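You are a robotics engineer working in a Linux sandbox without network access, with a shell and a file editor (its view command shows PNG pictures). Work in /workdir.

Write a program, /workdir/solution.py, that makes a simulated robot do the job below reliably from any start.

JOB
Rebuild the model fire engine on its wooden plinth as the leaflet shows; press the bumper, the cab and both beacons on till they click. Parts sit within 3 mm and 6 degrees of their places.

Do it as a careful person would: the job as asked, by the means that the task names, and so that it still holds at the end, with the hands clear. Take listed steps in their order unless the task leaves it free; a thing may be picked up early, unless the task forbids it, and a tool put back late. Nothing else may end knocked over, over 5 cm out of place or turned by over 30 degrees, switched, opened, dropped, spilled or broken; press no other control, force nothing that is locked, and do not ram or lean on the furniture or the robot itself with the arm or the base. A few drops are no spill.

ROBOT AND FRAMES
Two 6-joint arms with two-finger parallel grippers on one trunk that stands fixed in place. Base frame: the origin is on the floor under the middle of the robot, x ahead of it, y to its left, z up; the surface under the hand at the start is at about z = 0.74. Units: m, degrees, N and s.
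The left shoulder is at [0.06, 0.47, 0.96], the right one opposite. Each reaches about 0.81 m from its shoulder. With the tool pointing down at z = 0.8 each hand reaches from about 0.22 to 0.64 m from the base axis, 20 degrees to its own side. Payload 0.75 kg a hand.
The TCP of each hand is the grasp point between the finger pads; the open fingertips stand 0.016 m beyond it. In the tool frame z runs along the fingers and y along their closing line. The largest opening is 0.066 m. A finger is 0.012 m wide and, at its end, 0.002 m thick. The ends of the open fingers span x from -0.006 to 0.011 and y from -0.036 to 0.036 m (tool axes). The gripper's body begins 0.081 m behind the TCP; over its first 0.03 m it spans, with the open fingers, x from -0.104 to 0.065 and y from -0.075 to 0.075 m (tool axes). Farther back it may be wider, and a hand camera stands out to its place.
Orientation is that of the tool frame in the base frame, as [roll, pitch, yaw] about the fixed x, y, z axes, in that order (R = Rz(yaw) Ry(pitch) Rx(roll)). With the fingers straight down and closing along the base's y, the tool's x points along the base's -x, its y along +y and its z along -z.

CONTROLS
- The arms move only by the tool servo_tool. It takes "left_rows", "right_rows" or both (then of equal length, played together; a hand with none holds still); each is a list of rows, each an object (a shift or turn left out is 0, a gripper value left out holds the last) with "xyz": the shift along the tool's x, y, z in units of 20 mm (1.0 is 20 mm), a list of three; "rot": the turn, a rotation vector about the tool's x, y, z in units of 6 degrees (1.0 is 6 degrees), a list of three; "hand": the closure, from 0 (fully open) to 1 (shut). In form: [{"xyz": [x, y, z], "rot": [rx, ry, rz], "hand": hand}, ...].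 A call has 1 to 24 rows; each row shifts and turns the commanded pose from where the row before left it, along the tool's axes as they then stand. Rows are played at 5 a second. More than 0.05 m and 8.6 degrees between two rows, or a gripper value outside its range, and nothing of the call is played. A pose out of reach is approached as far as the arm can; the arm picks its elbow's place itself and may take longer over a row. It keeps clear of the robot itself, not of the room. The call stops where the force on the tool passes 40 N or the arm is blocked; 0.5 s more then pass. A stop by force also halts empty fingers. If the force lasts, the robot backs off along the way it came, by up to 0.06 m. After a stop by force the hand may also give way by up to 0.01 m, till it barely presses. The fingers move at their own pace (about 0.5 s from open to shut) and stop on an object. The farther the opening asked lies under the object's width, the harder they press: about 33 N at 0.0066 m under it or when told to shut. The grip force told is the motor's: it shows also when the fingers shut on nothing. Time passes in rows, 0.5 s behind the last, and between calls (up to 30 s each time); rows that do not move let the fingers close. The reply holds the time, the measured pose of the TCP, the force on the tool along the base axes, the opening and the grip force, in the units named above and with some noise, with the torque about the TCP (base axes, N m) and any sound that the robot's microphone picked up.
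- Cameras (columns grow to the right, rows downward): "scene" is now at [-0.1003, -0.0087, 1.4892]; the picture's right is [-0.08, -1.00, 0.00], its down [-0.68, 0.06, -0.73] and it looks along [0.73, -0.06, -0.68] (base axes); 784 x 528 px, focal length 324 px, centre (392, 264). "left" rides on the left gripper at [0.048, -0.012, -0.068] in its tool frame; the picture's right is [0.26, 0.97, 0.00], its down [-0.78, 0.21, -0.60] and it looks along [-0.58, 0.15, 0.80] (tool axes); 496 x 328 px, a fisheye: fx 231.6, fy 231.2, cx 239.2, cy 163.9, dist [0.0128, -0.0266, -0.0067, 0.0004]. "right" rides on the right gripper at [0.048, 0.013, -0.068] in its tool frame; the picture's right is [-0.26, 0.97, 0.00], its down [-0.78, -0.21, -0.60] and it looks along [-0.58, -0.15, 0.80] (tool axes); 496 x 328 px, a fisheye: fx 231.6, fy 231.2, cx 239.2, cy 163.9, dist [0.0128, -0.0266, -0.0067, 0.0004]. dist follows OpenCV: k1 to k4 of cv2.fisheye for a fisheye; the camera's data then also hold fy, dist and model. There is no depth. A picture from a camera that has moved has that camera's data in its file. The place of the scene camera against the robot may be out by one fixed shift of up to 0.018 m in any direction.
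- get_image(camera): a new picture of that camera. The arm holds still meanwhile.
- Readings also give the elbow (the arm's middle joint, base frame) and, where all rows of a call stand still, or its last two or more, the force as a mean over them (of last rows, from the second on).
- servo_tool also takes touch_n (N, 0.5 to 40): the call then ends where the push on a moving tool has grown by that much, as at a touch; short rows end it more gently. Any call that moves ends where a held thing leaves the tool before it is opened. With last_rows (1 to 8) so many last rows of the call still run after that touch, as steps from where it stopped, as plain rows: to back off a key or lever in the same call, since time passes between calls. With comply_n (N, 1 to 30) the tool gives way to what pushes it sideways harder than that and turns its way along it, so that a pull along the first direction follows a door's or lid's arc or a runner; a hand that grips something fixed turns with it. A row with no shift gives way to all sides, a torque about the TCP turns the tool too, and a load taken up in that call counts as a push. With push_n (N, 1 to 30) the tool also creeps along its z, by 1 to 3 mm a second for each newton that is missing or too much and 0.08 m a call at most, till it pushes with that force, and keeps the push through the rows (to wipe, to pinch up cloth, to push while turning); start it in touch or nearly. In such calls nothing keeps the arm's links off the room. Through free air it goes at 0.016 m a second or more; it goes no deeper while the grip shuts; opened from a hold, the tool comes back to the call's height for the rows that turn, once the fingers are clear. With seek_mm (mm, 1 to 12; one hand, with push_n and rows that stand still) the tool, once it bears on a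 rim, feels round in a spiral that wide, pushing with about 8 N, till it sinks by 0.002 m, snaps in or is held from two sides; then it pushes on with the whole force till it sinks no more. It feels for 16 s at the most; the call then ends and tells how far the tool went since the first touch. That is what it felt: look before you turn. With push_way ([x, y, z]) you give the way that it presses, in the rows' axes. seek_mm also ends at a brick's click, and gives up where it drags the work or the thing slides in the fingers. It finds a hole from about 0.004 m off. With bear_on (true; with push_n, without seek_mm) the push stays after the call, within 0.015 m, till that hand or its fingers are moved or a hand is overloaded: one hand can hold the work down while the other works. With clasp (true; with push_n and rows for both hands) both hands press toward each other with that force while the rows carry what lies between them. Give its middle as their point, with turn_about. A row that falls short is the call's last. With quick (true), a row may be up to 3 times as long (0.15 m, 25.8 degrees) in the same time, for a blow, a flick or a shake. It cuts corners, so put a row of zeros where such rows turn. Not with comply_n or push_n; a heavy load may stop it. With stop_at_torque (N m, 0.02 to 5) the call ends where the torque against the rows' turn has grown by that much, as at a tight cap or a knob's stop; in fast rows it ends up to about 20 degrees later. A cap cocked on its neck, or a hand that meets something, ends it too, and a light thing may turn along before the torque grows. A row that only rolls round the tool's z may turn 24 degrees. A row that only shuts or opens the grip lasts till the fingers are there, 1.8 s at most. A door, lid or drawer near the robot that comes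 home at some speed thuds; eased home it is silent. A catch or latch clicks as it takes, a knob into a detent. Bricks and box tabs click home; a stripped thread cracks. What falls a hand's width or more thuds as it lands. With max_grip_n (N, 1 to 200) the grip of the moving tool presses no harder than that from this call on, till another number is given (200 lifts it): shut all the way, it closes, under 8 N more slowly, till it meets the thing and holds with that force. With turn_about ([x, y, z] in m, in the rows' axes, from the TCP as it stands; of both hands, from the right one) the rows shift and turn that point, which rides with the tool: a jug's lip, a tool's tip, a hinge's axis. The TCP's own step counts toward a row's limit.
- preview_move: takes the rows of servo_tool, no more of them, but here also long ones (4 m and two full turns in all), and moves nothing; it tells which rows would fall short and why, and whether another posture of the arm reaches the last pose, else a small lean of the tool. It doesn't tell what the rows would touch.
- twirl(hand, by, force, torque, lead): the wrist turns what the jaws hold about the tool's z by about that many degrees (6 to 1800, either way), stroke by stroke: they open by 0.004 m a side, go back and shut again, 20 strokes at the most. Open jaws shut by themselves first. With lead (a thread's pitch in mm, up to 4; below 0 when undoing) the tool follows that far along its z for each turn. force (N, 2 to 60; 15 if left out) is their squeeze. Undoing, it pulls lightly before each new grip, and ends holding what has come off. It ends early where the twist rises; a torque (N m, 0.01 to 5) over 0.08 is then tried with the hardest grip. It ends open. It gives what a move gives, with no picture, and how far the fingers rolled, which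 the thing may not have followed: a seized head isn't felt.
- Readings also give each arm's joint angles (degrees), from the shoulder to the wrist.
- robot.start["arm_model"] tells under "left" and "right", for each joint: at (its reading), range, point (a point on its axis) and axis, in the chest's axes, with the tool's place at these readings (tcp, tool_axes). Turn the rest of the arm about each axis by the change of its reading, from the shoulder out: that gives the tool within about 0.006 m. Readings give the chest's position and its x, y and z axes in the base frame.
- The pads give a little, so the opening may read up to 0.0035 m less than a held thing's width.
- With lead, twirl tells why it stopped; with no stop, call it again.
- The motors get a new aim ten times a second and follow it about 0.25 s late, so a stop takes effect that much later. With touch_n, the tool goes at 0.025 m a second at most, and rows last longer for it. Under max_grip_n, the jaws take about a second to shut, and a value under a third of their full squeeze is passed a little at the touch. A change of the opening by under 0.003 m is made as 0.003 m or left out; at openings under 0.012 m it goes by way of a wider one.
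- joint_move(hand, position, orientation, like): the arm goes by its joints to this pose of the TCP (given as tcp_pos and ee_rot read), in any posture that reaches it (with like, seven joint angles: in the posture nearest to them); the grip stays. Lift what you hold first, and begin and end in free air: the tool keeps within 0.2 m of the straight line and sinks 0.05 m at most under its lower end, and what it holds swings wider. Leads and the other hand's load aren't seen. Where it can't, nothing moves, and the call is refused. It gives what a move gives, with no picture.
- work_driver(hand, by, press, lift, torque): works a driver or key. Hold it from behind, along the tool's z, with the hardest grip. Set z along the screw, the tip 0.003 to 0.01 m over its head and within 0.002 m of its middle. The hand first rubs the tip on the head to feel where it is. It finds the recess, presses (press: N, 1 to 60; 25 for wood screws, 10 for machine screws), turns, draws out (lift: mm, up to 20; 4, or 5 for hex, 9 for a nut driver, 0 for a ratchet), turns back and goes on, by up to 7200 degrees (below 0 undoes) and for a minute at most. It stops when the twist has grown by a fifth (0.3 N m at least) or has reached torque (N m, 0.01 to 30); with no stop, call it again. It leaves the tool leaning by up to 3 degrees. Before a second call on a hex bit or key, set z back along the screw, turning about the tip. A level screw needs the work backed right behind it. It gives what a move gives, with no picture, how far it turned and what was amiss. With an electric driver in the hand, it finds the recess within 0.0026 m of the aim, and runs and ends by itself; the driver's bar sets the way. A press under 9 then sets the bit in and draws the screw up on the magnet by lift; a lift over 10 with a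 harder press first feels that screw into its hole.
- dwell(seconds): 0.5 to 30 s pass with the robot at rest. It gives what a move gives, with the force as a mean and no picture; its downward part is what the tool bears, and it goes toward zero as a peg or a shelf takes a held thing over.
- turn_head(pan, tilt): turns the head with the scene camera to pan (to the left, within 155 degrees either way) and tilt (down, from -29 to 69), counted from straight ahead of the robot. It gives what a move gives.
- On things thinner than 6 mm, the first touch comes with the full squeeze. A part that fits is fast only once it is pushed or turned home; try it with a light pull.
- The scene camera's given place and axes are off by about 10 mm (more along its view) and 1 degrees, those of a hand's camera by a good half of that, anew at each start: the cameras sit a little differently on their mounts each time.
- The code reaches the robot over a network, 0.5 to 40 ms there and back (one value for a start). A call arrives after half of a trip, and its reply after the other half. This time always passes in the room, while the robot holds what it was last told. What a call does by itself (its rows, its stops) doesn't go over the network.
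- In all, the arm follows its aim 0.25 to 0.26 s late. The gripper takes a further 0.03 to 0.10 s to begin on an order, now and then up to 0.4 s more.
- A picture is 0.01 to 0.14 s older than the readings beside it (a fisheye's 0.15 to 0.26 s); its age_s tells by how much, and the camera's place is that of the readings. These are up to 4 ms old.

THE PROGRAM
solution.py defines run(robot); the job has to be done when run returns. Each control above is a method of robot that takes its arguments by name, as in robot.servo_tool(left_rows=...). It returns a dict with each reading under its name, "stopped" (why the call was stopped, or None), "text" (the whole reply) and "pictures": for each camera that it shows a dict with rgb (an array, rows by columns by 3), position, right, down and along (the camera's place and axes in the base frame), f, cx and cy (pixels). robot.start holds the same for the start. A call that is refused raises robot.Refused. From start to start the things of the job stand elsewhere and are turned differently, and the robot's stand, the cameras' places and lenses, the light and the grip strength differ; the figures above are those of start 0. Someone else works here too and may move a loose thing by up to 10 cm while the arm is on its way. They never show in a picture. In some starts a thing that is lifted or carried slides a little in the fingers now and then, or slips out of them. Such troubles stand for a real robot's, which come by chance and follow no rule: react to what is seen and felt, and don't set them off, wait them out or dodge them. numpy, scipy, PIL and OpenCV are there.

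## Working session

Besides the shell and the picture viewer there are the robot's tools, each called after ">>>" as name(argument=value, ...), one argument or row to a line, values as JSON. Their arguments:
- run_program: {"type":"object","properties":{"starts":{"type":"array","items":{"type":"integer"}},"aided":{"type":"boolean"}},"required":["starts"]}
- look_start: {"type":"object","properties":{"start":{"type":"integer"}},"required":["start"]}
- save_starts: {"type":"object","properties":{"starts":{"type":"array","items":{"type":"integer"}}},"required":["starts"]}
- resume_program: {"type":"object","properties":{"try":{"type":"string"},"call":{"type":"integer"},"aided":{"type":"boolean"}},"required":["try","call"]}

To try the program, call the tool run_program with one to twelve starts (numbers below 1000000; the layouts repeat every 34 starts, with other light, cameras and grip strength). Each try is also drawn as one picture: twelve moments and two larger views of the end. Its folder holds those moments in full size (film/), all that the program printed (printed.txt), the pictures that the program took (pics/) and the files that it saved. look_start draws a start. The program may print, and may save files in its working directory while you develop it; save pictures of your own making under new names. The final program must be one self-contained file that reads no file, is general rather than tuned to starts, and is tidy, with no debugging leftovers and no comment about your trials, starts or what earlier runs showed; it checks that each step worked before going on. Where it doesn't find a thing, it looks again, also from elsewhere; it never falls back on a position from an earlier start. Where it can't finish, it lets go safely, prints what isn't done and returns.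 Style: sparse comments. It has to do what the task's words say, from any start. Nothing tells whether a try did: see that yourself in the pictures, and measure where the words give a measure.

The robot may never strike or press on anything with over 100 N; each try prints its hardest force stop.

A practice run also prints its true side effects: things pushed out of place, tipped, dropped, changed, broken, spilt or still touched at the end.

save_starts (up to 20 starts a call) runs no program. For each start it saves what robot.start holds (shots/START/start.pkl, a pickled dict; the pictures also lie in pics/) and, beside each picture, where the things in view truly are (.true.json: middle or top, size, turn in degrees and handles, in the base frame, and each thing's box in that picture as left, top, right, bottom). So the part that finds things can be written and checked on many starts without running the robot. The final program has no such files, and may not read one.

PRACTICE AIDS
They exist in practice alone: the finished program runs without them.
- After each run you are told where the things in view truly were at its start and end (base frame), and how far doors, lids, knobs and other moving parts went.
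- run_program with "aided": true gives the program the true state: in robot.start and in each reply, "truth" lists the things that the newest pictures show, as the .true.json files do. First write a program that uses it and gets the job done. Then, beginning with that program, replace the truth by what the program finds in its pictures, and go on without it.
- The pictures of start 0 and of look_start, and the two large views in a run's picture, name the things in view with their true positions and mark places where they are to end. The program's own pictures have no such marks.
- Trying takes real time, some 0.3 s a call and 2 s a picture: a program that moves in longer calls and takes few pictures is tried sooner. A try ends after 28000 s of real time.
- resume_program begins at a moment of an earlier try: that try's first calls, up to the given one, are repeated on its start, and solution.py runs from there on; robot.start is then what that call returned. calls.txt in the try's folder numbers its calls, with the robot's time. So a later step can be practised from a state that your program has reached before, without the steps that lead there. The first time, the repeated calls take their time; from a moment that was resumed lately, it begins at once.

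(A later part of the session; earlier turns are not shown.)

```bash
cd /workdir; cat src/g_scene.py src/h_arm.py src/i_plan.py
```

```text
# What is known of the table

class Thing:
    def __init__(self, shape, T, kind=None):
        self.shape, self.T, self.kind = shape, T, kind
        self.pictures = []

    @property
    def centre(self):
        return apply(self.T, self.shape.middle)


class Scene:
    def __init__(self):
        self.board = Thing(Shape([block(MAT, *BOARD, (TABLE, 0))], 2), pose())
        self.things = [self.board]

    def gap(self, shape, T, skip=(), within=12.0):
        """How far the shape at T is from the table and all on it, told up to 'within'."""
        best = min(apply(T, shape.corners)[:, 2].min() - TABLE, within)
        centre = apply(T, shape.middle)
        for thing in self.things:
            if thing not in skip and np.linalg.norm(thing.centre - centre) < thing.shape.radius + shape.radius + best:
                best = min(best, gap_between(shape, T, thing.shape, thing.T, within))
        return best

    def hand_gap(self, tool, opening, skip=(), within=12.0):
        fingers = min(self.gap(FINGER, T, skip, within) for T in finger_poses(tool, opening))
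        return min(fingers, self.gap(BODY, tool, skip, within + 4) - 4)

    def screens(self, thing, eye):
        """The things that may stand between the eye and this one."""
        sight, out = thing.centre - eye, []
        for other in self.things[1:]:
            t = np.clip((other.centre - eye) @ sight / (sight @ sight), 0, 1)
            if other is not thing and np.linalg.norm(eye + t * sight - other.centre) < other.shape.radius + thing.shape.radius:
                out.append((other.shape, other.T))
        return out

    def fit(self, thing, pictures, prior, **options):
        views = [(pic, np.eye(4), self.screens(thing, pic.T[:3, 3])) for pic in pictures]
        return fit_shape(thing.shape, thing.T, views, prior, **options)


def resting(shape, T):
    """The pose in which a thing with T's lower face lies there: flat, or across the board's edge."""
    down = np.argmax(np.abs(T[2, :3]))
    normal = T[:3, down] * np.sign(T[2, down])
    R = turn(unit(np.cross(normal, UP)) * np.arccos(min(normal[2], 1))) @ T[:3, :3]
    centre = apply(T, shape.middle)
    beyond = np.abs(centre[:2]) - BOARD
    tips = [np.eye(3)]
    if -1 < beyond.max() < shape.radius:
        away = unit(np.maximum(beyond, 0) if beyond.min() > 0 else np.eye(2)[beyond.argmax()]) * np.sign(centre[:2])
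        tips = [turn(np.cross(UP, [*away, 0]) * a * DEG) for a in range(30)]
    points = (shape.probes - shape.middle) @ np.swapaxes(np.array(tips) @ R, 1, 2)
    out = (np.abs(points[..., :2] + centre[:2]) - BOARD).max(2)
    heights = (np.clip(-8 * out, TABLE, 0) - points[..., 2]).max(1)
    k = np.argmin(heights + 0.002 * np.arange(len(tips)))
    return pose([*centre[:2], heights[k]], tips[k] @ R) @ pose(-shape.middle)


def rest_prior(thing, shift, angle):
    """How a thing at rest can be off: freely along the table, hardly at all in height and tilt."""
    beyond = (np.abs(thing.centre[:2]) - BOARD).max()
    if np.abs(thing.T[2, :3]).max() < 0.9998 or abs(beyond) < 4:
        return spread(np.array([shift, shift, 1.0]), np.array([2.5, 2.5, angle]))
    return spread(np.array([shift, shift, 0.1]), np.array([0.1, 0.1, angle]))


def gap_between(a, A, b, B, within):
    relative = inv(B) @ A
    return min(b.distance(apply(relative, a.probes), within).min(), a.distance(apply(inv(relative), b.probes), within).min())


def find_board(pic):
    """The board's pose in the base frame, roughly, from the head's picture."""
    step, top = 4.0, 748.0
    x, y = np.meshgrid(np.arange(-100, 1000, step), np.arange(-800, 800, step))
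    bright = blur(pic.rgb, 1.0).sum(2) > 1.5 * np.median(pic.rgb.sum(2)[pic.green]) if pic.green.any() else pic.green
    merit = np.where(pic.green, 1, np.where(bright, -0.7, 0)).astype(np.float32) * pic.free
    found = []
    for yaw in np.arange(-20, 20.1, 0.5) * DEG:
        cells = sample(merit, pic.project(np.stack([x, y, np.full_like(x, top)], 2) @ rz(yaw).T))
        cover = cv2.blur(cells, tuple(int(n) for n in 2 * BOARD / step), borderType=cv2.BORDER_CONSTANT)
        best = cover > cover.max() - 0.002
        found.append((cover.max(), pose(rz(yaw) @ [x[best].mean(), y[best].mean(), top], rz(yaw))))
    cover, T = max(found, key=lambda pair: pair[0])
    return T if cover > 0.35 else None


# Moving an arm

OPEN = 66.0
LOWEST, HIGHEST = np.array([[-100, -95, 31, -160, 18, -165], [100, 65, 170, 160, 120, 165]]) * DEG


def sag(q):
    return (np.array([0, 1.3 * gravity_load(q)[1], 0.65, 0, 0, 0])) * DEG


def stiction(q):
    return np.array([0.17, 0.2 + 0.65 * abs(gravity_load(q)[1]), 0.3, 0.2, 0.2, 0.2]) * DEG


class Arm:
    """One arm. Its poses are the gripper's true ones in the world frame."""

    def __init__(self, robot, side, world_from_base, scene):
        self.robot, self.side, self.scene = robot, side, scene
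        self.outward = 1 if side == "left" else -1
        self.shoulder = np.array([60, 470 * self.outward, 960.0])
        self.read(robot.start)
        self.mount = inv(self.reading) @ Picture(robot.start["pictures"][side]).told
        self.cal = Calibration(self.shoulder, self.mount, world_from_base)
        self.trim, self.told = np.zeros(6), None
        self.opening, self.load, self.finger_margin = OPEN, None, None

    def read(self, reply):
        turned = Rotation.from_euler("xyz", reply[self.side + "_ee_rot"], degrees=True).as_matrix()
        self.reading = pose(1000 * np.array(reply[self.side + "_tcp_pos"]), turned)
        self.q = inverse(self.shoulder, self.reading)[0]
        self.width = 1000 * reply[self.side + "_gripper_width"]
        self.reply = reply

    @property
    def tool(self):
        return self.cal.camera(self.q) @ inv(self.mount)

    def joints(self, tool):
        return self.cal.joints(tool @ self.mount)

    def strain(self, tools):
        """How awkward these tool poses are; infinite where out of reach."""
        q, span = self.cal.true_joints(tools @ self.mount)
        q = q - self.cal.x[:6]
        lean = np.arccos(np.clip(-tools[..., 2, 2], -1, 1))
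        cost = ((lean / (30 * DEG)) ** 2 + (np.maximum(span - 540, 0) / 35) ** 2 + 0.3 * (q[..., 5] / np.pi) ** 2
                + (np.maximum(np.maximum(LOWEST - q, q - HIGHEST) / (15 * DEG) + 1, 0) ** 2).sum(-1))
        return np.where(((q > LOWEST) & (q < HIGHEST)).all(-1) , cost, np.inf)

    def jump(self, q):
        """Goes by the joints to these readings; this also makes the commanded pose known."""
        self.told = forward(self.shoulder, q - sag(q))
        angles = Rotation.from_matrix(self.told[:3, :3]).as_euler("xyz", degrees=True)
        self.read(self.robot.joint_move(hand=self.side, position=(self.told[:3, 3] / 1000).tolist(), orientation=angles.tolist()))

    def play(self, commands, **options):
        """Commands these joint angles in turn. False if the robot stopped short."""
        rows = []
        for q in commands:
            goal = forward(self.shoulder, np.clip(q, LOWEST - 7 * DEG, HIGHEST + 4 * DEG))
            whole = offset(goal, self.told)
            count = int(max(np.linalg.norm(whole[:3]) / 48, np.linalg.norm(whole[3:]) / (8.3 * DEG))) + 1
            for _ in range(count):
                step = whole.reshape(2, 3) @ self.told[:3, :3] / count
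                rows.append({"xyz": (step[0] / 20).tolist(), "rot": (step[1] / (6 * DEG)).tolist()})
                self.told = nudge(self.told, whole / count)
        return all(self.send(rows[i:i + 24], **options) for i in range(0, len(rows), 24))

    def send(self, rows, **options):
        self.read(self.robot.servo_tool(**{self.side + "_rows": rows}, **options))
        if self.reply["stopped"]:
            self.told = self.reading
        return not self.reply["stopped"]

    def grip(self, opening, **options):
        self.opening = opening
        return self.send([{"hand": 1 - opening / OPEN}, {}], **options)

    def glide(self, corners, pace=35.0, rest=1):
        """Runs through these poses on straight legs, easing into each."""
        commands, start, q0 = [], self.tool, self.q
        for corner in corners:
            q1 = self.joints(corner)
            count = int(1.3 * max(np.linalg.norm((corner - start)[:3, 3]) / pace, np.abs(q1 - q0).max() / (8 * DEG))) + 1
            for u in np.arange(1, count + 1) / count:
                q = self.joints(self.between(start, corner, 0.5 * u + 0.25 * (1 - np.cos(np.pi * u))))
                commands.append(q - sag(q) + self.trim + np.clip((q1 - q0) / DEG, -1, 1) * stiction(q))
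            start, q0 = corner, q1
        going = self.play(commands + commands[-1:] * rest)
        lag = self.q - sag(self.q) - inverse(self.shoulder, self.told)[0]
        if going and (np.abs(lag) > stiction(self.q) + 1.2 * DEG).any() and self.room(self.tool) > 8:
            self.trim[:] = 0
            self.jump(self.q)
        return going

    def between(self, a, b, u):
        q = self.joints(a) * (1 - u) + self.joints(b) * u
        return pose(a[:3, 3] * (1 - u) + b[:3, 3] * u, (self.cal.camera(q) @ inv(self.mount))[:3, :3])

    def room(self, tool):
        skip = [self.load.thing] if self.load else []
        gap = self.scene.hand_gap(tool, self.width, skip, 20)
        return min(gap, self.scene.gap(self.load.thing.shape, tool @ self.load.place, skip, 20)) if self.load else gap

    def clear(self, a, b, margin):
        count = int(max(np.linalg.norm((b - a)[:3, 3]) / 15, np.abs(self.joints(b) - self.joints(a)).max() / (7 * DEG))) + 2
        return all(self.room(self.between(a, b, u)) > margin for u in np.linspace(0, 1, count))

    def route(self, start, goal):
        """Up, across at the lowest height that is free, and down."""
        for height in max(start[2, 3], goal[2, 3]) + np.arange(0, 180, 20):
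            a, b = raised(start, height - start[2, 3]), raised(goal, height - goal[2, 3])
            if self.clear(a, b, 16) and self.clear(start, a, min(self.room(start) - 2, 4)) and self.clear(b, goal, min(self.room(goal) - 2, 4)):
                return [a, b, goal]
        return None

    def travel(self, goal):
        start = self.tool
        corners = self.route(start, goal)
        if corners is None:
            hub = pose((-60, 250 * self.outward, 200), ry(np.pi))
            legs = self.route(start, hub), self.route(hub, goal)
            if None in legs:
                raise Trouble("no free way for the %s hand" % self.side)
            corners = legs[0] + legs[1]
        corners = [c for c, last in zip(corners, [start] + corners) if np.abs(c - last).max() > 1e-3] or [goal]
        return self.glide(corners)

    def step(self, goal, point=PAD, learn=True):
        """One small move toward the goal against the joints' friction. The big joints make up for the wrist."""
        q = self.joints(goal)
        moves = np.abs(q - self.q) > np.array([0, 0, 0, 0.3, 0.3, 0.25]) * DEG
        q = np.where(moves, q, self.q)

        def tip(joints):
            return apply(self.cal.camera(joints) @ inv(self.mount), point)

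        J = np.array([tip(q + d) - tip(q) for d in np.eye(6)[:3] * 1e-4]).T * 1e4
        q[:3] += np.linalg.solve(J, apply(goal, point) - tip(q))
        moves[:3] = np.abs(q - self.q)[:3] * np.linalg.norm(J, axis=0) > 0.25
        going = self.play([q - sag(q) + self.trim + moves * np.sign(q - self.q) * stiction(q)])
        if learn:
            self.trim = np.clip(self.trim + moves * np.clip(0.6 * (q - self.q), -0.3 * DEG, 0.3 * DEG), -DEG, DEG)
        return going

    def relax(self):
        return self.play([self.q - sag(self.q) + self.trim])

    def miss(self, goal, point=PAD):
        return apply(self.tool, point) - apply(goal, point)

    def settle(self, goal, point=PAD, within=0.6, tries=10):
        for _ in range(tries):
            miss = self.miss(goal, point)
            if np.hypot(*miss[:2]) < within and abs(miss[2]) < 1.5 * within and np.linalg.norm(offset(self.tool, goal)[3:]) < 0.7 * DEG:
                return True
            self.step(goal, point)
        return False

    def look(self):
        pic = Picture(self.robot.get_image(camera=self.side)["pictures"][self.side])
        sight = sight_grid(pic, self.cal.camera(self.q), self.cal.doubt(self.q))
        if sight:
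            self.cal.learn(self.q, *sight)
        pic.T, pic.sure, pic.q, pic.opening = self.cal.camera(self.q), bool(sight), self.q, self.width
        if self.finger_margin:
            self.mask_fingers(pic)
        return pic

    def mask_fingers(self, pic):
        for T in finger_poses(pic.T @ inv(self.mount), pic.opening):
            pic.free = (pic.free & ~grown(pic.covered(FINGER.solids[:1], T), self.finger_margin)
                        & ~grown(pic.covered(FINGER.solids[1:], T), 2 * self.finger_margin))

    def fit_fingers(self, pictures):
        """Finds how the camera sits against the fingers."""
        guess = inv(nudge(self.cal.mount, self.cal.x[12:18]))
        views = []
        for pic in pictures:
            tips = pic.seen_from(np.eye(4))
            for place in finger_poses(np.eye(4), pic.opening):
                cut = [(BLACK, block(BLACK, 25, (-10, 25), (-22, 30))[1])]
                views.append((tips.seen_from(np.eye(4), pic.frame & tips.covered(cut, guess @ place)), place, []))
        tool, _, share = fit_shape(FINGERTIP, guess, views, spread(2.5, 2.5), (14, 10, 7, 5, 3, 2, 2))
        self.mount, self.finger_margin = inv(tool), 3
        return share


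class Trouble(Exception):
    """Something didn't go as planned."""


# Choosing a hand and a grasp

class Plan:
    def __init__(self, cost, arm, grasp, width, opening, pick_spin, goal_spin):
        self.cost, self.arm, self.grasp, self.width, self.opening = cost, arm, grasp, width, opening
        self.pick_spin, self.goal_spin = pick_spin, goal_spin


def grasp_strains(arm, kind, T):
    """The arm's strain for each spin and grasp of a part that stands at T."""
    tools = (T @ kind.spins)[:, None] @ kind.grasps
    steep = (tools[..., 2, 2] < -0.35) & (np.abs(tools[..., 2, 1]) < 0.45)
    strains = np.full(steep.shape, np.inf)
    if steep.any():
        lifted = tools[steep] + pose(UP * 35) - np.eye(4)
        strains[steep] = (arm.strain(tools[steep]) + arm.strain(lifted)) / 2
    return strains


def crowding(scene, thing, T, grasp, opening, least):
    """A cost for how near the hand comes to other things on its way down to this grasp."""
    tool = T @ grasp
    own = min(gap_between(BODY, tool, thing.shape, T, 8) - 4,
              *(gap_between(FINGER, F, thing.shape, T, 8) for F in finger_poses(tool, opening)))
    if own < 1:
        return np.inf
    gap = np.inf
    for dz in (0, 12, 30, 60):
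        gap = min(gap, scene.hand_gap(raised(tool, dz), opening, [thing], 5) - min(dz / 10, 2))
        if gap < least:
            return np.inf
    return 0.25 * max(3 - gap, 0) ** 2


def plan_transfer(arms, scene, thing, start, goal, shunned=(), effort=160):
    """The best way to take a thing from start to goal in one grasp, or None."""
    kind, options, best = thing.kind, [], None
    for arm in arms:
        first, second = grasp_strains(arm, kind, start), grasp_strains(arm, kind, goal)
        extra = 0.5 * kind.ranks
        for other, grasp in shunned:
            extra = extra + 3.0 * (other is arm) * (np.abs(kind.grasps - grasp)[:, :3, :3].max((1, 2)) < 0.3)
        bounds = first.min(0) + second.min(0) + extra
        options += [(bounds[g], arm, g, first[:, g], second[:, g], extra[g]) for g in np.flatnonzero(bounds < np.inf)]
    for bound, arm, g, first, second, extra in sorted(options, key=lambda option: option[0])[:effort]:
        if best and bound >= best.cost:
            break
        grasp, width = kind.grasps[g], kind.widths[g]

        def cheapest(T, strains, openings, least):
            found = (np.inf, None, None)
            for s, (penalty, opening) in itertools.product(np.argsort(strains)[:12], openings):
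                if strains[s] + penalty < found[0]:
                    cost = strains[s] + penalty + crowding(scene, thing, T @ kind.spins[s], grasp, opening, least)
                    found = min(found, (cost, kind.spins[s], opening), key=lambda tried: tried[0])
            return found

        down = cheapest(goal, second, [(0, min(width + 5, OPEN))], 0.2)
        if down[0] < np.inf:
            up = cheapest(start, first, [(0, min(max(width + 16, 32), OPEN)), (0.7, min(width + 8, OPEN))], 1.2)
            cost = up[0] + down[0] + extra
            if cost < (best.cost if best else np.inf):
                best = Plan(cost, arm, grasp, width, up[2], up[1], down[1])
    return best
```

```bash
cd /workdir; cat src/m_job.py src/x_log.py src/y2.py dev.py
```

```text
# The job

class Load:
    def __init__(self, thing, place, width):
        self.thing, self.place, self.width = thing, place, width


def camera_pose(target, distance, heading, tilt):
    """A tool-like frame whose z looks at the target from this far, tilted toward the heading."""
    R = rz(heading * DEG) @ ry(np.pi - tilt * DEG)
    return pose(np.array(target) - R[:, 2] * distance, R)


class Builder:
    def __init__(self, robot):
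        self.robot, self.scene, self.arms, self.parts = robot, Scene(), [], {}

    def start(self):
        self.arms = [Arm(self.robot, side, pose(), self.scene) for side in ("left", "right")]
        for arm in self.arms:
            arm.jump(inverse(arm.shoulder, raised(arm.reading, max(1000 - arm.reading[2, 3], 5)))[0])
            self.park(arm)
        board = None
        for pan, tilt in ((-4, 52), (10, 45), (-20, 45), (0, 62)):
            self.robot.turn_head(pan=pan, tilt=tilt)
            self.overview = Picture(self.robot.get_image(camera="scene")["pictures"]["scene"])
            board = find_board(self.overview)
            if board is not None:
                break
        else:
            raise Trouble("the work board isn't in sight")
        for arm in self.arms:
            arm.cal = Calibration(arm.shoulder, arm.mount, inv(board))
        self.overview.T = inv(board) @ self.overview.told

    def park(self, arm):
        home = pose((290, 480 * arm.outward, 990), ry(np.pi))
        if arm.cal.sightings:
            arm.travel(arm.cal.camera(inverse(arm.shoulder, home)[0]) @ inv(arm.mount))
        else:
            count = int(np.linalg.norm(offset(home, arm.reading)[:3]) / 30) + 2
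            q0, q1 = arm.q, inverse(arm.shoulder, home)[0]
            arm.play([q0 + (q1 - q0) * u - sag(q1) for u in np.linspace(0, 1, count)])

    def view(self, arm, target, distance, heading, tilt):
        """The tool pose from which the camera looks at the target."""
        frame = camera_pose(target, distance, heading, tilt)
        return frame @ pose(R=ry(36 * DEG)) @ pose(-arm.mount[:3, 3])

    def survey(self, arm):
        s, pictures = arm.outward, []
        for x, y, distance, heading, tilt in SURVEY:
            arm.travel(self.view(arm, (x, s * y, 0), distance, s * heading, tilt))
            pictures.append(arm.look())
        arm.grip(20)
        arm.fit_fingers(pictures[-4:] + [arm.look()])
        arm.grip(OPEN)
        for pic in pictures:
            arm.mask_fingers(pic)
        self.park(arm)
        return pictures

    def check(self, thing, pic, shift=2.0, angle=3.0, reaches=(5, 3, 2)):
        """Refits a loose thing with a new picture."""
        thing.pictures = thing.pictures[-3:] + [pic]
        thing.T, _, share = self.scene.fit(thing, thing.pictures, rest_prior(thing, shift, angle), reaches=reaches)
        return share

    def pick(self, thing, plan):
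        arm = plan.arm
        thing.T = thing.T @ plan.pick_spin
        arm.grip(OPEN)
        arm.travel(raised(thing.T @ plan.grasp, 40))
        self.check(thing, arm.look())
        arm.grip(plan.opening)
        arm.glide([raised(thing.T @ plan.grasp, 14)])
        arm.settle(raised(thing.T @ plan.grasp, 10), within=1.0)
        self.check(thing, arm.look(), reaches=(3, 2))
        for dz in (5, 1.5):
            arm.step(raised(thing.T @ plan.grasp, dz))
        arm.settle(thing.T @ plan.grasp, within=0.8)
        self.check(thing, arm.look(), reaches=(3, 2))
        place = inv(arm.tool) @ thing.T
        arm.grip(0, max_grip_n=25)
        load = arm.load = Load(thing, self.squared(place, plan.grasp), arm.width)
        self.in_hand(arm, arm.look())
        arm.glide([raised(arm.tool, 25)], pace=12)
        self.in_hand(arm, arm.look())

    @staticmethod
    def squared(place, grasp):
        """Where a part at this place in the hand comes to lie when the jaws have closed on it."""
        middle = apply(grasp, PAD)
        axis, at = place[:3, :3] @ grasp[:3, 1], apply(place, middle)
        R = turn(np.cross(axis, [0, 1, 0])) @ place[:3, :3]
        return pose(at * [1, 0, 1], R) @ pose(-middle)

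    def in_hand(self, arm, pic):
        load = arm.load
        view = pic.seen_from(arm.mount)
        load.place, _, share = fit_shape(load.thing.shape, load.place, [(view, np.eye(4), [])],
                                         spread(np.array([0.4, 0.3, 0.3]), 0.7), (4, 3, 2))
        return share

    def seat(self, step):
        return self.parts[step[2]].T @ pose(step[3])

    def watch(self, step, pic, arm):
        """Refits the chassis and the carrier of this step."""
        if arm.load:
            pic = pic.seen_from(pic.T, pic.free & ~grown(pic.covered(arm.load.thing.shape.solids, arm.tool @ arm.load.place), 3))
        chassis = self.parts["chassis"]
        before = chassis.T
        chassis.pictures = chassis.pictures[-2:] + [pic]
        chassis.T = self.scene.fit(chassis, chassis.pictures, rest_prior(chassis, 1.0, 0.5), reaches=(3, 2), most=700)[0]
        for name, *_ in STEPS:
            if name in self.done:
                self.parts[name].T = chassis.T @ inv(before) @ self.parts[name].T
        if step[2] != "chassis":
            carrier = self.parts[step[2]]
            carrier.T = self.scene.fit(carrier, [pic], spread(np.array([0.3, 0.3, 0.1]), np.array([0.1, 0.1, 0.3])), reaches=(3, 2))[0]


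SURVEY = [(-120, 370, 215, 0, 10), (40, 400, 215, 20, 15), (200, 340, 230, 0, 20), (60, 230, 230, -60, 10),
          (-110, 200, 200, -100, 5), (-80, 40, 215, -70, 25), (90, 90, 260, -45, 25), (-20, 300, 190, -40, 30)]


import pickle, time, traceback
np.set_printoptions(suppress=True, linewidth=220, precision=2)
LOG=[]; NOTES=[]
def fmt(x): return ' '.join('%.2f'%v for v in np.r_[x[:3],x[3:]/DEG])
def note(*a): NOTES.append('[%d] '%len(LOG)+' '.join(str(x) for x in a))
class Spy:
    def __init__(s,robot):
        s.robot=robot; s.start=robot.start; s.Refused=robot.Refused; s.truth={}; s.n=0; s.see(robot.start); s.cpu=0
    def see(s,r):
        for t in r.get('truth') or []:
            k=t['name']
            if 'beacon' in k:
                ks=[n for n in s.truth if 'beacon' in n]
                d=[np.linalg.norm(np.array(s.truth[n]['centre'])-t['centre']) for n in ks]
                k=ks[int(np.argmin(d))] if ks and (min(d)<.005 or len(ks)==2) else 'amber beacon %d'%len(ks)
            s.truth[k]=t
    def __getattr__(s,name):
        def call(**kw):
            r=getattr(s.robot,name)(**kw); s.see(r); d=dict(r)
            if r.get('pictures'):
                d['pictures']={}
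                for c,p in r['pictures'].items(): s.n+=1; d['pictures'][c]={k:v for k,v in p.items() if k!='rgb'}; d['pictures'][c]['n']=s.n
            LOG.append((name,kw,d))
            odd=[l for l in r.get('text','').split('\n') if l and not l.startswith(('time','left','right','chest','head','stops so','stopped in'))]
            if name!='get_image' and (odd or r.get('stopped')): note('   >>',name,str(r.get('stopped'))[:110],odd)
            return r
        return call
NAMES={'bumper':'front bumper','headlight panel':'headlight panel','siren':'siren','bell':'brass bell','interior':'cab interior','cab':'fire engine cab','left beacon':'amber beacon 0','right beacon':'amber beacon 1','cradle':'boom cradle','engine cover':'engine cover','ladder':'yellow ladder','locker':'tool locker','turret':'boom turret','main boom':'main boom','basket boom':'basket boom','basket':'rescue basket','chassis':'fire engine chassis'}
SHOTS=[]
_look=Arm.look
def look(self):
    g=self.cal.camera(self.q); p=_look(self); p.n=self.robot.n
    if not p.sure or np.abs(offset(p.T,g)[:3]).max()>1.5: note('   look',self.side,p.n,p.sure,fmt(offset(p.T,g)))
    SHOTS.append(dict(n=p.n,side=self.side,T=p.T,mount=self.mount,opening=p.opening,call=len(LOG),things=[(t.kind.name,t.T) for t in self.scene.things if t.kind],load=(self.load.thing.kind.name,self.load.place) if self.load else None))
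    return p
Arm.look=look
_settle=Arm.settle
def settle(self,goal,point=PAD,**k):
    n=len(LOG); m=self.miss(goal,point); r=_settle(self,goal,point,**k); note('   settle',r,len(LOG)-n,m,'->',self.miss(goal,point),offset(self.tool,goal)[3:]/DEG,'trim',self.trim/DEG); return r
Arm.settle=settle
def dump(extra=None):
    pickle.dump(dict(log=LOG,shots=SHOTS,extra=extra),open('log.pkl','wb')); open('notes.txt','w').write('\n'.join(NOTES)+'\n')
def truth_pose(b,name):
    t=b.robot.truth[NAMES[name]]; return b.W@pose([*np.array(t['centre'][:2])*1000,t['foot_top_z'][0]*1000],rz(t['yaw']*DEG))
def aided_start(b):
    b.start(); ch=b.robot.truth['fire engine chassis']; R=rz(((ch['yaw']+180)%180-90)*DEG); b.W=inv(pose(np.r_[ch['centre'][:2],.748]*1000-R@[72,0,0],R))
    b.scene.things.append(Thing(Shape([(WHITE,np.array([(230+x,y,z-8) for x,z in ((0,0),(100,285),(200,0)) for y in (-215,215)]))],4),pose()))
    b.parts['chassis']=Thing(CHASSIS.shape,truth_pose(b,'chassis'),CHASSIS); b.scene.things.append(b.parts['chassis']); b.done=[]
    pics=[p for arm in b.arms for p in b.survey(arm)]
    for arm in b.arms: note(arm.side,'sightings',arm.cal.sightings,'mount vs kin',fmt(offset(arm.mount,nudge(arm.cal.mount,arm.cal.x[12:18]))))
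    c=b.parts['chassis']; T0=c.T; c.pictures=[p for p in pics if np.linalg.norm(p.T[:2,3]-c.T[:2,3])<260]
    c.T,_,sh=b.scene.fit(c,c.pictures,rest_prior(c,4,2),reaches=(6,4,3,2),most=700); note('chassis',fmt(offset(c.T,T0)),sh,c.T[:2,3])
    b.W=c.T@inv(T0)@b.W
    for n,k,*_ in STEPS:
        if NAMES[n] in b.robot.truth:
            b.parts[n]=Thing(k.shape,resting(k.shape,truth_pose(b,n)),k); b.scene.things.append(b.parts[n])
    for n,k,*_ in STEPS:
        if n in b.parts:
            t=b.parts[n]; T0=t.T; t.pictures=sorted([p for p in pics if p.shows(p.project(t.centre))],key=lambda p:np.linalg.norm(p.T[:3,3]-t.centre))[:3]
            t.T,_,sh=b.scene.fit(t,t.pictures,rest_prior(t,4,3),reaches=(7,5,3,2)); t.T=resting(k.shape,t.T); note(n,len(t.pictures),fmt(offset(t.T,T0)),'%.2f'%sh)
_in_hand=Builder.in_hand
def in_hand(self,arm,pic):
    P=arm.load.place; r=_in_hand(self,arm,pic); note('   in hand',pic.n,fmt(offset(arm.load.place,P)),'share %.2f'%r,'width %.1f'%arm.width,arm.reply[arm.side+'_grasp_force']); return r
Builder.in_hand=in_hand
_check=Builder.check
def check(self,thing,pic,**k):
    P=thing.T; r=_check(self,thing,pic,**k); note('   check',pic.n,fmt(offset(thing.T,P)),'share %.2f'%r); return r
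Builder.check=check


def state(arm,goal,point):
    return '%s rot %s F %s w %.1f'%(arm.miss(goal,point),offset(arm.tool,goal)[3:]/DEG,arm.reply[arm.side+'_force'],arm.width)
def place(b,step,p):
    arm=p.arm; t=arm.load.thing; k=t.kind
    n0=len(LOG)
    def goal(): return b.seat(step)@p.goal_spin@inv(arm.load.place)
    def peek():
        pic=arm.look(); S=b.seat(step); b.watch(step,pic,arm); note('   watch',pic.n,fmt(offset(b.seat(step),S))); b.in_hand(arm,pic)
    arm.travel(raised(goal(),k.entry+(40 if k.name=='cab' else 22))); peek()
    point=arm.load.place[:3,3]
    if k.name in('bumper','turret'):
        for i in range(6):
            q=arm.q; arm.read(arm.robot.dwell(seconds=.5)); pic=Picture(arm.robot.get_image(camera=arm.side)['pictures'][arm.side]); g=sight_grid(pic,arm.cal.camera(arm.q),arm.cal.doubt(arm.q)+np.linalg.inv(spread(1,.3)))
            note('   dwell',(arm.q-q)/DEG,arm.reply[arm.side+'_force'],g and fmt(offset(g[0],arm.cal.camera(arm.q))))
    if k.name=='cab':
        for dz in (40,32,24,18): arm.settle(raised(goal(),dz),point,within=1)
    arm.step(raised(goal(),k.entry+7),point); arm.settle(raised(goal(),k.entry+4),point,within=.8); peek()
    arm.settle(raised(goal(),k.entry+2),point,within=.5)
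    for dz in np.arange(k.entry+.5,-3,-1.5):
        arm.step(raised(goal(),dz),point,learn=dz>1 and arm.miss(goal(),point)[2]<dz+3); note('   down %.1f'%dz,state(arm,goal(),point))
    way=(-arm.reading[2,:3]).tolist()
    def seek(**k):
        if arm.send([{}]*3,push_way=way,**k): note('   NOT STOPPED',arm.robot.preview_move(**{arm.side+'_rows':[{}]})['text']); arm.jump(arm.q)
        note('   SEEK',k,state(arm,goal(),point))
    if arm.miss(goal(),point)[2]>(3.6 if k.press else 1.5): peek(); seek(push_n=8,seek_mm=4)
    for f in (12,17,22) if k.press else ():
        if any('snap' in e[2].get('heard','')+e[2]['text'].split('heard')[-1][:20] for e in LOG[n0:]): break
        seek(push_n=f,seek_mm=1)
    arm.relax(); peek(); note('   end',state(arm,goal(),point))
    tool=arm.tool; op=next((o for o in (arm.width+12,arm.width+7) if b.scene.hand_gap(tool,min(o,OPEN),[t],3)>1.5),arm.width+3.3)
    arm.grip(min(op,OPEN)); arm.load=None; t.T=b.seat(step)@p.goal_spin; b.done.append(step[0]); note('   open',state(arm,t.T@p.grasp,point))
    for dz in (3,7): arm.step(raised(tool,dz)); note('   up',arm.miss(tool))
    arm.glide([raised(tool,35)],pace=10); arm.grip(OPEN)
    pic=arm.look(); T,_,sh=b.scene.fit(t,[pic],spread(np.array([.5,.5,3]),3),reaches=(8,5,3,2)); note('   RESULT',step[0],pic.n,fmt(offset(T,t.T)),'%.2f'%sh,b.robot.truth.get(NAMES[step[0]]))
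def run(robot):
    b=Builder(Spy(robot))
    try:
        aided_start(b); L,R=b.arms; last=None
        for step in STEPS:
            n=step[0]
            if n not in b.parts or step[2] not in b.done+['chassis']: continue
            t=b.parts[n]; p=plan_transfer(b.arms,b.scene,t,t.T,b.seat(step)); note(n,p and (p.arm.side,round(p.cost,1),p.width,p.opening,p.grasp[:3,2]))
            if not p: continue
            if last and last is not p.arm: b.park(last)
            last=p.arm; b.pick(t,p)
            if p.arm.width<3: p.arm.load=None; p.arm.grip(OPEN); continue
            place(b,step,p)
        b.park(last)
    except Exception: note(traceback.format_exc()); print(traceback.format_exc())
    finally: dump()
import os
os.environ['OPENBLAS_NUM_THREADS']='1'
import glob,pickle,sys,time,json
from util import montage,lastrun,loadlog
for f in sorted(glob.glob('/workdir/src/[a-w]_*.py')): exec(compile(open(f).read(),f,'exec'))
np.set_printoptions(suppress=True,linewidth=200,precision=2)
SHO={'left':np.array([60,470,960.]),'right':np.array([60,-470,960.])}
def readpose(r,h): return pose(1000*np.array(r[h+'_tcp_pos']),Rotation.from_euler('xyz',r[h+'_ee_rot'],degrees=True).as_matrix())
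def fmt(x): return str(np.r_[x[:3],x[3:]/DEG].round(2))
KINDS={k.name:k for k in [CHASSIS]+[s[1] for s in STEPS]}
class Run:
    def __init__(s,d):
        s.d=d if os.path.isdir(d) else sorted(glob.glob('/workdir/runs/'+d+'*'))[-1]; D=pickle.load(open(s.d+'/log.pkl','rb')); s.log,s.extra=D['log'],D['extra']; s.shots={x['n']:x for x in D['shots']}
        s.data={p['n']:(c,p) for _,_,r in s.log for c,p in (r.get('pictures') or {}).items()}
        s.files=sorted(f for f in glob.glob(s.d+'/pics/*.png') if '/000_' not in f)
    def pic(s,n,mask=True):
        c,p=s.data[n]; pic=Picture(dict(p,rgb=cv2.imread(s.files[n-1])[:,:,::-1].copy())); pic.n=n
        if n in s.shots:
            x=s.shots[n]; pic.T=x['T']; pic.opening=x['opening']; pic.side=c
            pic.mount=[y for y in s.shots.values() if y['side']==c][-1]['mount']
            if mask:
                a=Arm.__new__(Arm); a.mount=pic.mount; a.finger_margin=3; a.mask_fingers(pic)
        return pic
    def show(s,n,sc=2,only=None):
        from mfit import wire
        pic=s.pic(n,False); x=s.shots.get(n); im=cv2.resize((255*np.clip(pic.rgb/255*1.15,0,1)**.7).astype(np.uint8),None,fx=sc,fy=sc,interpolation=cv2.INTER_CUBIC)
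        if not x or only==(): return im
        tool=pic.T@inv(pic.mount)
        for F in finger_poses(tool,x['opening']): im=wire(pic,FINGERTIP,F,sc,im=im,col=(255,0,255)) if np.linalg.det(F)>0 else wire(pic,Shape([(0,FINGER.solids[0][1]*[1,-1,1])]),F@np.diag([1,-1,1,1]),sc,im=im,col=(255,0,255))
        pic=s.pic(n)
        for k,T in x['things']:
            if x['load'] and k==x['load'][0] or only and k not in only: continue
            if apply(inv(pic.T),T[:3,3])[2]>-50: im=wire(pic,KINDS[k].shape,T,sc,im=im)
        if x['load']: im=wire(pic,KINDS[x['load'][0]].shape,tool@x['load'][1],sc,im=im,col=(255,255,0))
        return im
```

```bash
cd /workdir; grep -v -E "^\[[0-9]+\]    (check|in hand|look|watch|dwell)" runs/014_start18/notes.txt | awk 'NR>1' | sed -n '235,420p' | cut -c1-190
```

```text
[594]    down 6.3 [-1.35 -0.57  5.46] rot [0.07 0.17 0.35] F [17.1, 13.4, -0.3] w 31.3
[595]    down 4.8 [-1.48 -1.61  5.74] rot [-0.03  0.36  0.23] F [-16.0, -12.6, -0.4] w 31.3
[596]    down 3.3 [0.71 0.85 5.49] rot [ 0.56 -0.01 -0.04] F [-5.2, -5.7, 2.8] w 31.3
[597]    down 1.8 [ 0.13 -0.45  2.02] rot [-0.04  0.07  0.3 ] F [-3.1, -3.4, 3.0] w 31.3
[598]    down 0.3 [-0.15 -0.37  1.51] rot [-0.04 -0.12  0.32] F [10.9, 8.1, 0.5] w 31.3
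[599]    down -1.2 [ 0.07 -0.49 -1.31] rot [-0.05 -0.21  0.16] F [-3.9, -3.8, 3.0] w 31.3
[600]    down -2.7 [-0.03 -0.66 -1.49] rot [-0.04  0.07  0.28] F [-14.8, -12.7, 2.3] w 31.3
[602]    end [-0.07 -0.72 -1.37] rot [-0.21 -0.05  0.21] F [2.3, 1.6, -2.1] w 31.3
[603]    open [-0.31 -0.22  0.39] rot [0.   0.17 0.24] F [6.4, 4.4, -0.9] w 43.4
[604]    up [-1.58 -0.15  1.24]
[605]    up [-1.5  -1.2   5.03]
[609]    RESULT cradle 112 -0.03 -0.51 -0.41 -0.02 0.10 0.33 0.80 {'name': 'boom cradle', 'centre': [0.49, -0.042, 0.831], 'size': [0.012, 0.032, 0.038], 'yaw': -89.0, 'tilt': 0, 'foot_top_z
[609] ladder ('right', np.float64(1.0), np.int64(15), 32, array([ 0.26,  0.  , -0.97]))
[620]    settle True 5 [2.51 2.08 5.17] -> [ 0.5  -0.82 -0.13] [-0.07  0.17  0.08] trim [ 0.02 -0.14  0.3   0.   -0.13 -0.13]
[624]    settle True 1 [-0.38 -0.28  2.42] -> [-0.7  -0.19  0.13] [-0.01  0.14  0.1 ] trim [-0.05  0.19 -0.03  0.    0.05 -0.2 ]
[636]    settle True 3 [ 1.75 -0.47  4.49] -> [-0.55 -0.4  -1.08] [-0.27 -0.17  0.24] trim [ 0.   -0.01  0.18  0.   -0.11 -0.2 ]
[647]    settle False 10 [-0.78 -0.31  0.54] -> [0.74 0.25 0.81] [-0.   -0.29  0.21] trim [ 0.08  0.04  0.45  0.02 -0.15  0.21]
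[648]    down 7.8 [-1.16 -0.69  7.05] rot [-0.3   0.19  0.23] F [-4.0, -3.3, 2.1] w 13.9
[649]    down 6.3 [ 0.6  -0.54  6.42] rot [-0.31 -0.19  0.13] F [4.2, 2.0, 3.5] w 13.9
[650]    down 4.8 [-0.07 -0.66  2.68] rot [-0.03 -0.18 -0.42] F [5.9, 4.2, 3.6] w 13.9
[651]    down 3.3 [-0.42 -0.89  2.55] rot [-0.22 -0.    0.05] F [-15.2, -11.3, 0.8] w 13.9
[652]    down 1.8 [-0.02 -0.3   2.04] rot [-0.31  0.3  -0.06] F [-16.7, -12.8, 0.8] w 13.9
[653]    down 0.3 [ 0.32 -0.15  1.11] rot [-0.41  0.1   0.09] F [8.4, 5.4, -3.8] w 13.9
[654]    down -1.2 [-0.45 -0.1  -0.28] rot [ 0.08 -0.01  0.02] F [9.8, 7.5, -4.6] w 13.9
[655]    down -2.7 [-0.15 -0.35 -0.52] rot [-0.12  0.19 -0.01] F [-16.4, -12.4, 3.6] w 13.9
[657]    end [ 0.03 -0.09 -0.3 ] rot [-0.12  0.26 -0.2 ] F [7.0, 5.6, 0.6] w 13.9
[658]    open [-0.67 -0.45 -0.25] rot [ 0.01  0.44 -0.24] F [2.7, 1.3, -1.0] w 25.7
[659]    up [-1.81 -0.99 -0.46]
[660]    up [-0.21  0.2   4.38]
[663]    RESULT ladder 121 0.01 -0.03 -1.26 0.13 0.25 -0.16 0.77 {'name': 'yellow ladder', 'centre': [0.519, -0.107, 0.819], 'size': [0.104, 0.015, 0.014], 'yaw': -89.0, 'tilt': 0, 'foot_top
[663] locker ('right', np.float64(0.2), np.float64(15.8), 32, array([-0.13,  0.  , -0.99]))
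[670]    settle True 2 [2.31 3.33 8.04] -> [-0.1   0.08  0.78] [ 0.   -0.19 -0.16] trim [-0.03  0.04  0.09  0.13  0.27  0.05]
[675]    settle True 2 [-0.08  0.48  1.6 ] -> [-0.05 -0.52  0.02] [ 0.11 -0.01 -0.3 ] trim [-0.11  0.04  0.24  0.13  0.21 -0.08]
[687]    settle True 3 [-1.21 -1.51  3.8 ] -> [-0.57 -0.44  0.21] [-0.17  0.34  0.  ] trim [-0.15  0.23  0.01  0.13  0.29  0.01]
[695]    settle True 7 [-0.49 -0.45  2.06] -> [-0.01 -0.19  0.67] [-0.02  0.23  0.08] trim [-0.04  0.14 -0.22  0.13  0.06  0.01]
[696]    down 7.8 [1.14 0.74 8.36] rot [ 0.27 -0.28 -0.01] F [5.2, 4.0, 3.5] w 15.2
[697]    down 6.3 [-0.26  0.39  6.78] rot [0.27 0.02 0.01] F [-1.5, -2.8, 2.8] w 15.2
[698]    down 4.8 [0.21 0.44 3.78] rot [ 0.07  0.32 -0.05] F [-8.0, -5.2, 2.5] w 15.2
[699]    down 3.3 [0.26 0.56 2.98] rot [ 0.16  0.22 -0.17] F [15.7, 14.1, -3.6] w 15.2
[700]    down 1.8 [0.31 0.58 2.68] rot [ 0.25  0.12 -0.29] F [13.8, 11.6, -4.5] w 15.2
[701]    down 0.3 [0.41 0.48 2.68] rot [ 0.25  0.12 -0.29] F [2.3, 3.6, 4.0] w 15.2
[702]    down -1.2 [0.26 0.36 0.47] rot [ 0.25  0.02 -0.32] F [2.4, 2.1, 4.2] w 15.2
[703]    down -2.7 [0.17 0.26 0.07] rot [ 0.25  0.02 -0.32] F [-12.6, -10.3, 2.9] w 15.2
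[705]    end [-0.25  0.17  0.27] rot [ 0.13  0.19 -0.26] F [0.0, -1.0, -2.1] w 15.2
[706]    open [-0.7  1.8  0.5] rot [ 0.19 -0.3  -0.45] F [7.8, 7.5, -1.0] w 27.3
[707]    up [-1.    0.82  4.14]
[708]    up [-0.76  0.34  7.05]
[711]    RESULT locker 130 -0.06 0.08 -0.20 -0.18 -1.09 -0.16 0.75 {'name': 'tool locker', 'centre': [0.463, -0.108, 0.819], 'size': [0.09, 0.016, 0.014], 'yaw': -89.0, 'tilt': 0, 'foot_top_
[711] turret ('right', np.float64(0.0), np.float64(21.2), np.float64(37.2), array([ 0.,  0., -1.]))
[719]    settle True 3 [1.28 0.1  7.43] -> [ 0.03 -0.32 -0.35] [-0.09  0.12 -0.15] trim [-0.1   0.19  0.31  0.13 -0.32 -0.09]
[723]    settle True 1 [ 1.55 -1.09  2.42] -> [-0.57 -0.1  -0.64] [ 0.02  0.22 -0.01] trim [ 0.07  0.11  0.35  0.13 -0.14  0.04]
[744]    settle True 1 [-0.03  0.81  1.97] -> [-0.33  0.01 -0.64] [ 0.06  0.07 -0.05] trim [-0.   -0.    0.36  0.13 -0.07  0.04]
[755]    settle False 10 [-0.08  0.32  1.68] -> [0.37 0.65 0.45] [ 0.04 -0.01  0.04] trim [ 0.03  0.09  0.26  0.13 -0.    0.04]
[756]    down 8.3 [-0.07  0.63  8.73] rot [ 0.03 -0.11  0.12] F [2.4, 2.7, 4.0] w 21.1
[757]    down 6.8 [-0.44 -0.35  5.42] rot [-0.17  0.18  0.12] F [-12.0, -8.2, 1.5] w 21.1
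[758]    down 5.3 [-0.35 -0.24  4.42] rot [ 0.12 -0.12  0.09] F [17.4, 12.4, -3.2] w 21.1
[759]    down 3.8 [-0.37 -0.28  4.41] rot [ 0.02 -0.12 -0.01] F [-3.1, -3.8, 2.2] w 21.1
[760]    down 2.3 [-0.62 -0.43  2.5 ] rot [-0.08 -0.02  0.09] F [-11.6, -8.4, 1.5] w 21.1
[761]    down 0.8 [-0.62 -0.56  0.5 ] rot [-0.19  0.18 -0.01] F [-11.7, -7.8, 1.2] w 21.1
[762]    down -0.7 [-0.36 -0.43  0.  ] rot [-0.09  0.08 -0.02] F [-3.6, -3.2, 5.7] w 21.1
[763]    down -2.2 [-0.15 -0.13 -0.4 ] rot [-0.09  0.08 -0.02] F [-8.1, -6.0, 6.4] w 21.1
[765]    end [-0.18  0.12 -0.07] rot [-0.02  0.31  0.11] F [-6.6, -4.7, -2.2] w 21.1
[766]    open [-0.4   0.35  0.5 ] rot [-0.3   0.28 -0.04] F [-11.7, -6.8, -2.2] w 32.9
[767]    up [-1.86 -0.61  1.31]
[768]    up [-0.17  0.39  4.91]
[771]    RESULT turret 145 -0.11 0.11 -0.61 0.06 -0.84 -0.28 0.72 {'name': 'boom turret', 'centre': [0.492, -0.197, 0.828], 'size': [0.048, 0.048, 0.033], 'yaw': 91.0, 'tilt': 0, 'foot_top_z
[771] main boom ('right', np.float64(0.5), np.float64(15.8), 32, array([-0.13,  0.  , -0.99]))
[780]    settle True 4 [ 0.59 -0.18  6.22] -> [0.3  0.13 0.81] [ 0.05  0.12 -0.06] trim [-0.01 -0.05  0.14  0.13 -0.12 -0.1 ]
[786]    settle True 3 [-1.49  0.34  1.93] -> [-0.12 -0.51 -0.19] [-0.18  0.03  0.08] trim [-0.11  0.18  0.13  0.13  0.08 -0.23]
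[797]    settle True 3 [-0.93 -0.3   2.9 ] -> [ 0.27 -0.02 -0.12] [ 0.1  -0.07  0.15] trim [-0.02  0.24  0.04  0.13  0.38  0.07]
[808]    settle False 10 [0.69 0.11 2.11] -> [2.05 0.96 0.28] [ 0.12 -0.47 -0.02] trim [-0.23 -0.14  0.45  0.13 -0.11 -0.12]
[809]    down 12.8 [-0.13 -0.69 12.27] rot [-0.18 -0.07  0.01] F [6.9, 4.0, -5.0] w 15.2
[810]    down 11.3 [-0.13 -0.79 10.46] rot [-0.19 -0.07 -0.1 ] F [-15.4, -13.0, -0.4] w 15.2
[811]    down 9.8 [0.36 0.32 9.17] rot [-0.18  0.03  0.02] F [-15.8, -12.7, 0.1] w 15.2
[812]    down 8.3 [0.49 0.33 6.26] rot [-0.09 -0.27 -0.05] F [20.1, 16.4, -2.2] w 15.2
[813]    down 6.8 [-0.32 -0.16  6.76] rot [-0.09 -0.27 -0.06] F [15.4, 11.9, -3.8] w 15.2
[814]    down 5.3 [-0.32 -0.26  6.76] rot [-0.09 -0.27 -0.06] F [-6.9, -5.0, 0.9] w 15.2
[815]    down 3.8 [0.1  0.07 5.76] rot [ 0.01 -0.27 -0.06] F [-9.7, -6.9, 2.3] w 15.2
[816]    down 2.3 [ 0.13 -0.43  1.13] rot [-0.4   0.13 -0.12] F [-16.2, -13.5, -1.3] w 15.2
[817]    down 0.8 [ 0.32 -0.06  0.74] rot [-0.1  -0.28  0.01] F [17.3, 14.5, -1.0] w 15.2
[818]    down -0.7 [ 0.09 -0.35  0.75] rot [-0.1  -0.19  0.12] F [-2.9, -0.8, 4.4] w 15.2
[819]    down -2.2 [ 0.28 -0.29  0.74] rot [-0.2  -0.18  0.03] F [-16.2, -13.2, 2.7] w 15.2
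[821]    end [ 0.29 -0.63  0.92] rot [-0.17  0.02  0.19] F [-6.7, -5.1, -1.6] w 15.2
[822]    open [ 1.09 -0.01  1.12] rot [-0.24 -0.83  0.51] F [9.4, 7.2, 0.6] w 27.3
[823]    up [-1.64 -1.32  0.39]
[824]    up [-0.4  -0.25  5.6 ]
[827]    RESULT main boom 154 0.12 0.01 0.31 0.81 -0.19 0.34 0.70 {'name': 'main boom', 'centre': [0.491, -0.112, 0.848], 'size': [0.194, 0.016, 0.021], 'yaw': -89.0, 'tilt': 0, 'foot_top_z'
[827] basket boom ('right', np.float64(0.6), np.float64(13.8), 32, array([-0.26,  0.  , -0.97]))
[835]    settle True 3 [2.34 2.1  6.46] -> [ 0.14  0.05 -0.27] [-0.08  0.17 -0.23] trim [-0.11  0.1   0.01  0.13 -0.02  0.03]
[839]    settle True 1 [1.88 0.02 0.89] -> [0.46 0.33 0.29] [ 0.11  0.   -0.08] trim [-0.   -0.    0.23  0.05 -0.1   0.16]
[856]    settle True 9 [0.5  0.04 7.44] -> [ 0.45 -0.52 -0.91] [ 0.08 -0.01  0.08] trim [ 0.06  0.1   0.11  0.03 -0.2   0.07]
[867]    settle False 10 [ 1.19 -0.51  1.83] -> [ 0.61 -0.44  0.14] [ 0.06 -0.12 -0.21] trim [-0.1  -0.05  0.    0.04 -0.04  0.11]
[868]    down 7.8 [-0.51 -0.87  6.79] rot [-0.15  0.18 -0.25] F [-13.4, -10.1, -1.1] w 13.3
[869]    down 6.3 [ 0.03 -0.58  6.99] rot [-0.14  0.07  0.03] F [-12.0, -8.4, -0.3] w 13.3
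[870]    down 4.8 [1.4  0.24 6.53] rot [ 0.05 -0.22 -0.15] F [-3.1, -3.3, 4.5] w 13.3
[871]    down 3.3 [1.4  0.15 6.32] rot [ 0.05 -0.22 -0.15] F [3.9, 2.4, 6.8] w 13.3
[872]    down 1.8 [1.63 0.13 6.22] rot [ 0.05 -0.31 -0.18] F [2.4, -0.2, 7.8] w 13.3
[873]    down 0.3 [ 1.49 -0.15  1.6 ] rot [ 0.05 -0.32 -0.11] F [3.5, 1.8, 5.2] w 13.3
[874]    down -1.2 [1.5  0.05 0.99] rot [ 0.04 -0.32 -0.11] F [7.0, 3.2, 8.0] w 13.3
[875]    down -2.7 [ 1.36 -0.08  0.92] rot [-0.05 -0.22 -0.08] F [-11.9, -10.1, 4.3] w 13.3
[877]    end [ 0.93 -0.45  2.39] rot [-0.23 -0.   -0.14] F [-8.2, -6.2, -1.2] w 13.3
[878]    open [2.48 0.86 2.18] rot [-0.   -0.99 -0.19] F [10.9, 7.9, 0.5] w 25.4
[879]    up [-1.58 -0.64  1.27]
[880]    up [-1.12  0.17  6.81]
[883]    RESULT basket boom 163 0.38 -0.01 1.66 -0.01 2.11 -0.34 0.59 {'name': 'basket boom', 'centre': [0.492, -0.129, 0.858], 'size': [0.228, 0.022, 0.012], 'yaw': -89.0, 'tilt': 0, 'foot_
[883] basket ('right', np.float64(0.1), np.float64(36.0), np.float64(52.0), array([ 0.,  0., -1.]))
[893]    settle True 4 [ 4.2  -0.16  5.22] -> [-0.45 -0.28 -0.7 ] [-0.09  0.08 -0.17] trim [-0.07  0.01  0.12  0.04 -0.11 -0.04]
[897]    settle True 1 [ 1.55 -0.2   2.32] -> [ 0.37 -0.37  0.31] [-0.16 -0.32  0.17] trim [-0.07  0.25 -0.11  0.04  0.42 -0.11]
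[907]    settle True 1 [-0.66  0.94  4.02] -> [-0.01 -0.14  0.11] [0.13 0.06 0.09] trim [-0.14  0.27 -0.01  0.04  0.24  0.02]
[909]    settle True 1 [-0.51 -0.14  2.41] -> [-0.42 -0.05  0.1 ] [ 0.12  0.1  -0.06] trim [-0.14  0.31 -0.07  0.04  0.23  0.04]
[910]    down 7.3 [-1.69 -0.65  5.19] rot [-0.18  0.6  -0.07] F [-12.4, -8.2, -0.8] w 35.0
[911]    down 5.8 [0.06 0.44 5.09] rot [ 0.11  0.2  -0.08] F [12.6, 8.7, -3.3] w 35.0
[912]    down 4.3 [0.06 0.35 5.29] rot [ 0.11  0.2  -0.07] F [15.5, 9.0, -0.7] w 35.0
[913]    down 2.8 [-0.51 -1.03 -0.64] rot [ 0.19 -0.02 -0.13] F [11.8, 7.9, -0.8] w 35.0
[914]    down 1.3 [-1.64 -0.27 -0.95] rot [ 0.08 -0.   -0.33] F [-5.9, -4.4, -0.7] w 35.0
[915]    down -0.2 [-1.71 -0.51  0.06] rot [-0.01  0.1  -0.32] F [-13.5, -7.5, -0.7] w 35.0
[916]    down -1.7 [-1.16 -0.46 -0.85] rot [-0.11  0.2  -0.22] F [-13.9, -7.3, 0.1] w 35.0
[918]    end [-2.14 -1.02 -0.88] rot [-0.22  0.39 -0.21] F [6.4, 3.5, -0.4] w 35.0
[919]    open [-1.92 -0.04 -0.71] rot [-0.18 -0.38 -0.35] F [10.9, 6.6, -0.9] w 47.1
[920]    up [-1.19 -0.81  3.29]
[921]    up [-0.38 -0.52  7.6 ]
[924]    RESULT basket 172 -0.32 0.18 0.53 -2.18 -2.85 -1.04 0.50 {'name': 'rescue basket', 'centre': [0.492, -0.229, 0.868], 'size': [0.024, 0.036, 0.025], 'yaw': -89.0, 'tilt': 0, 'foot_to
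```

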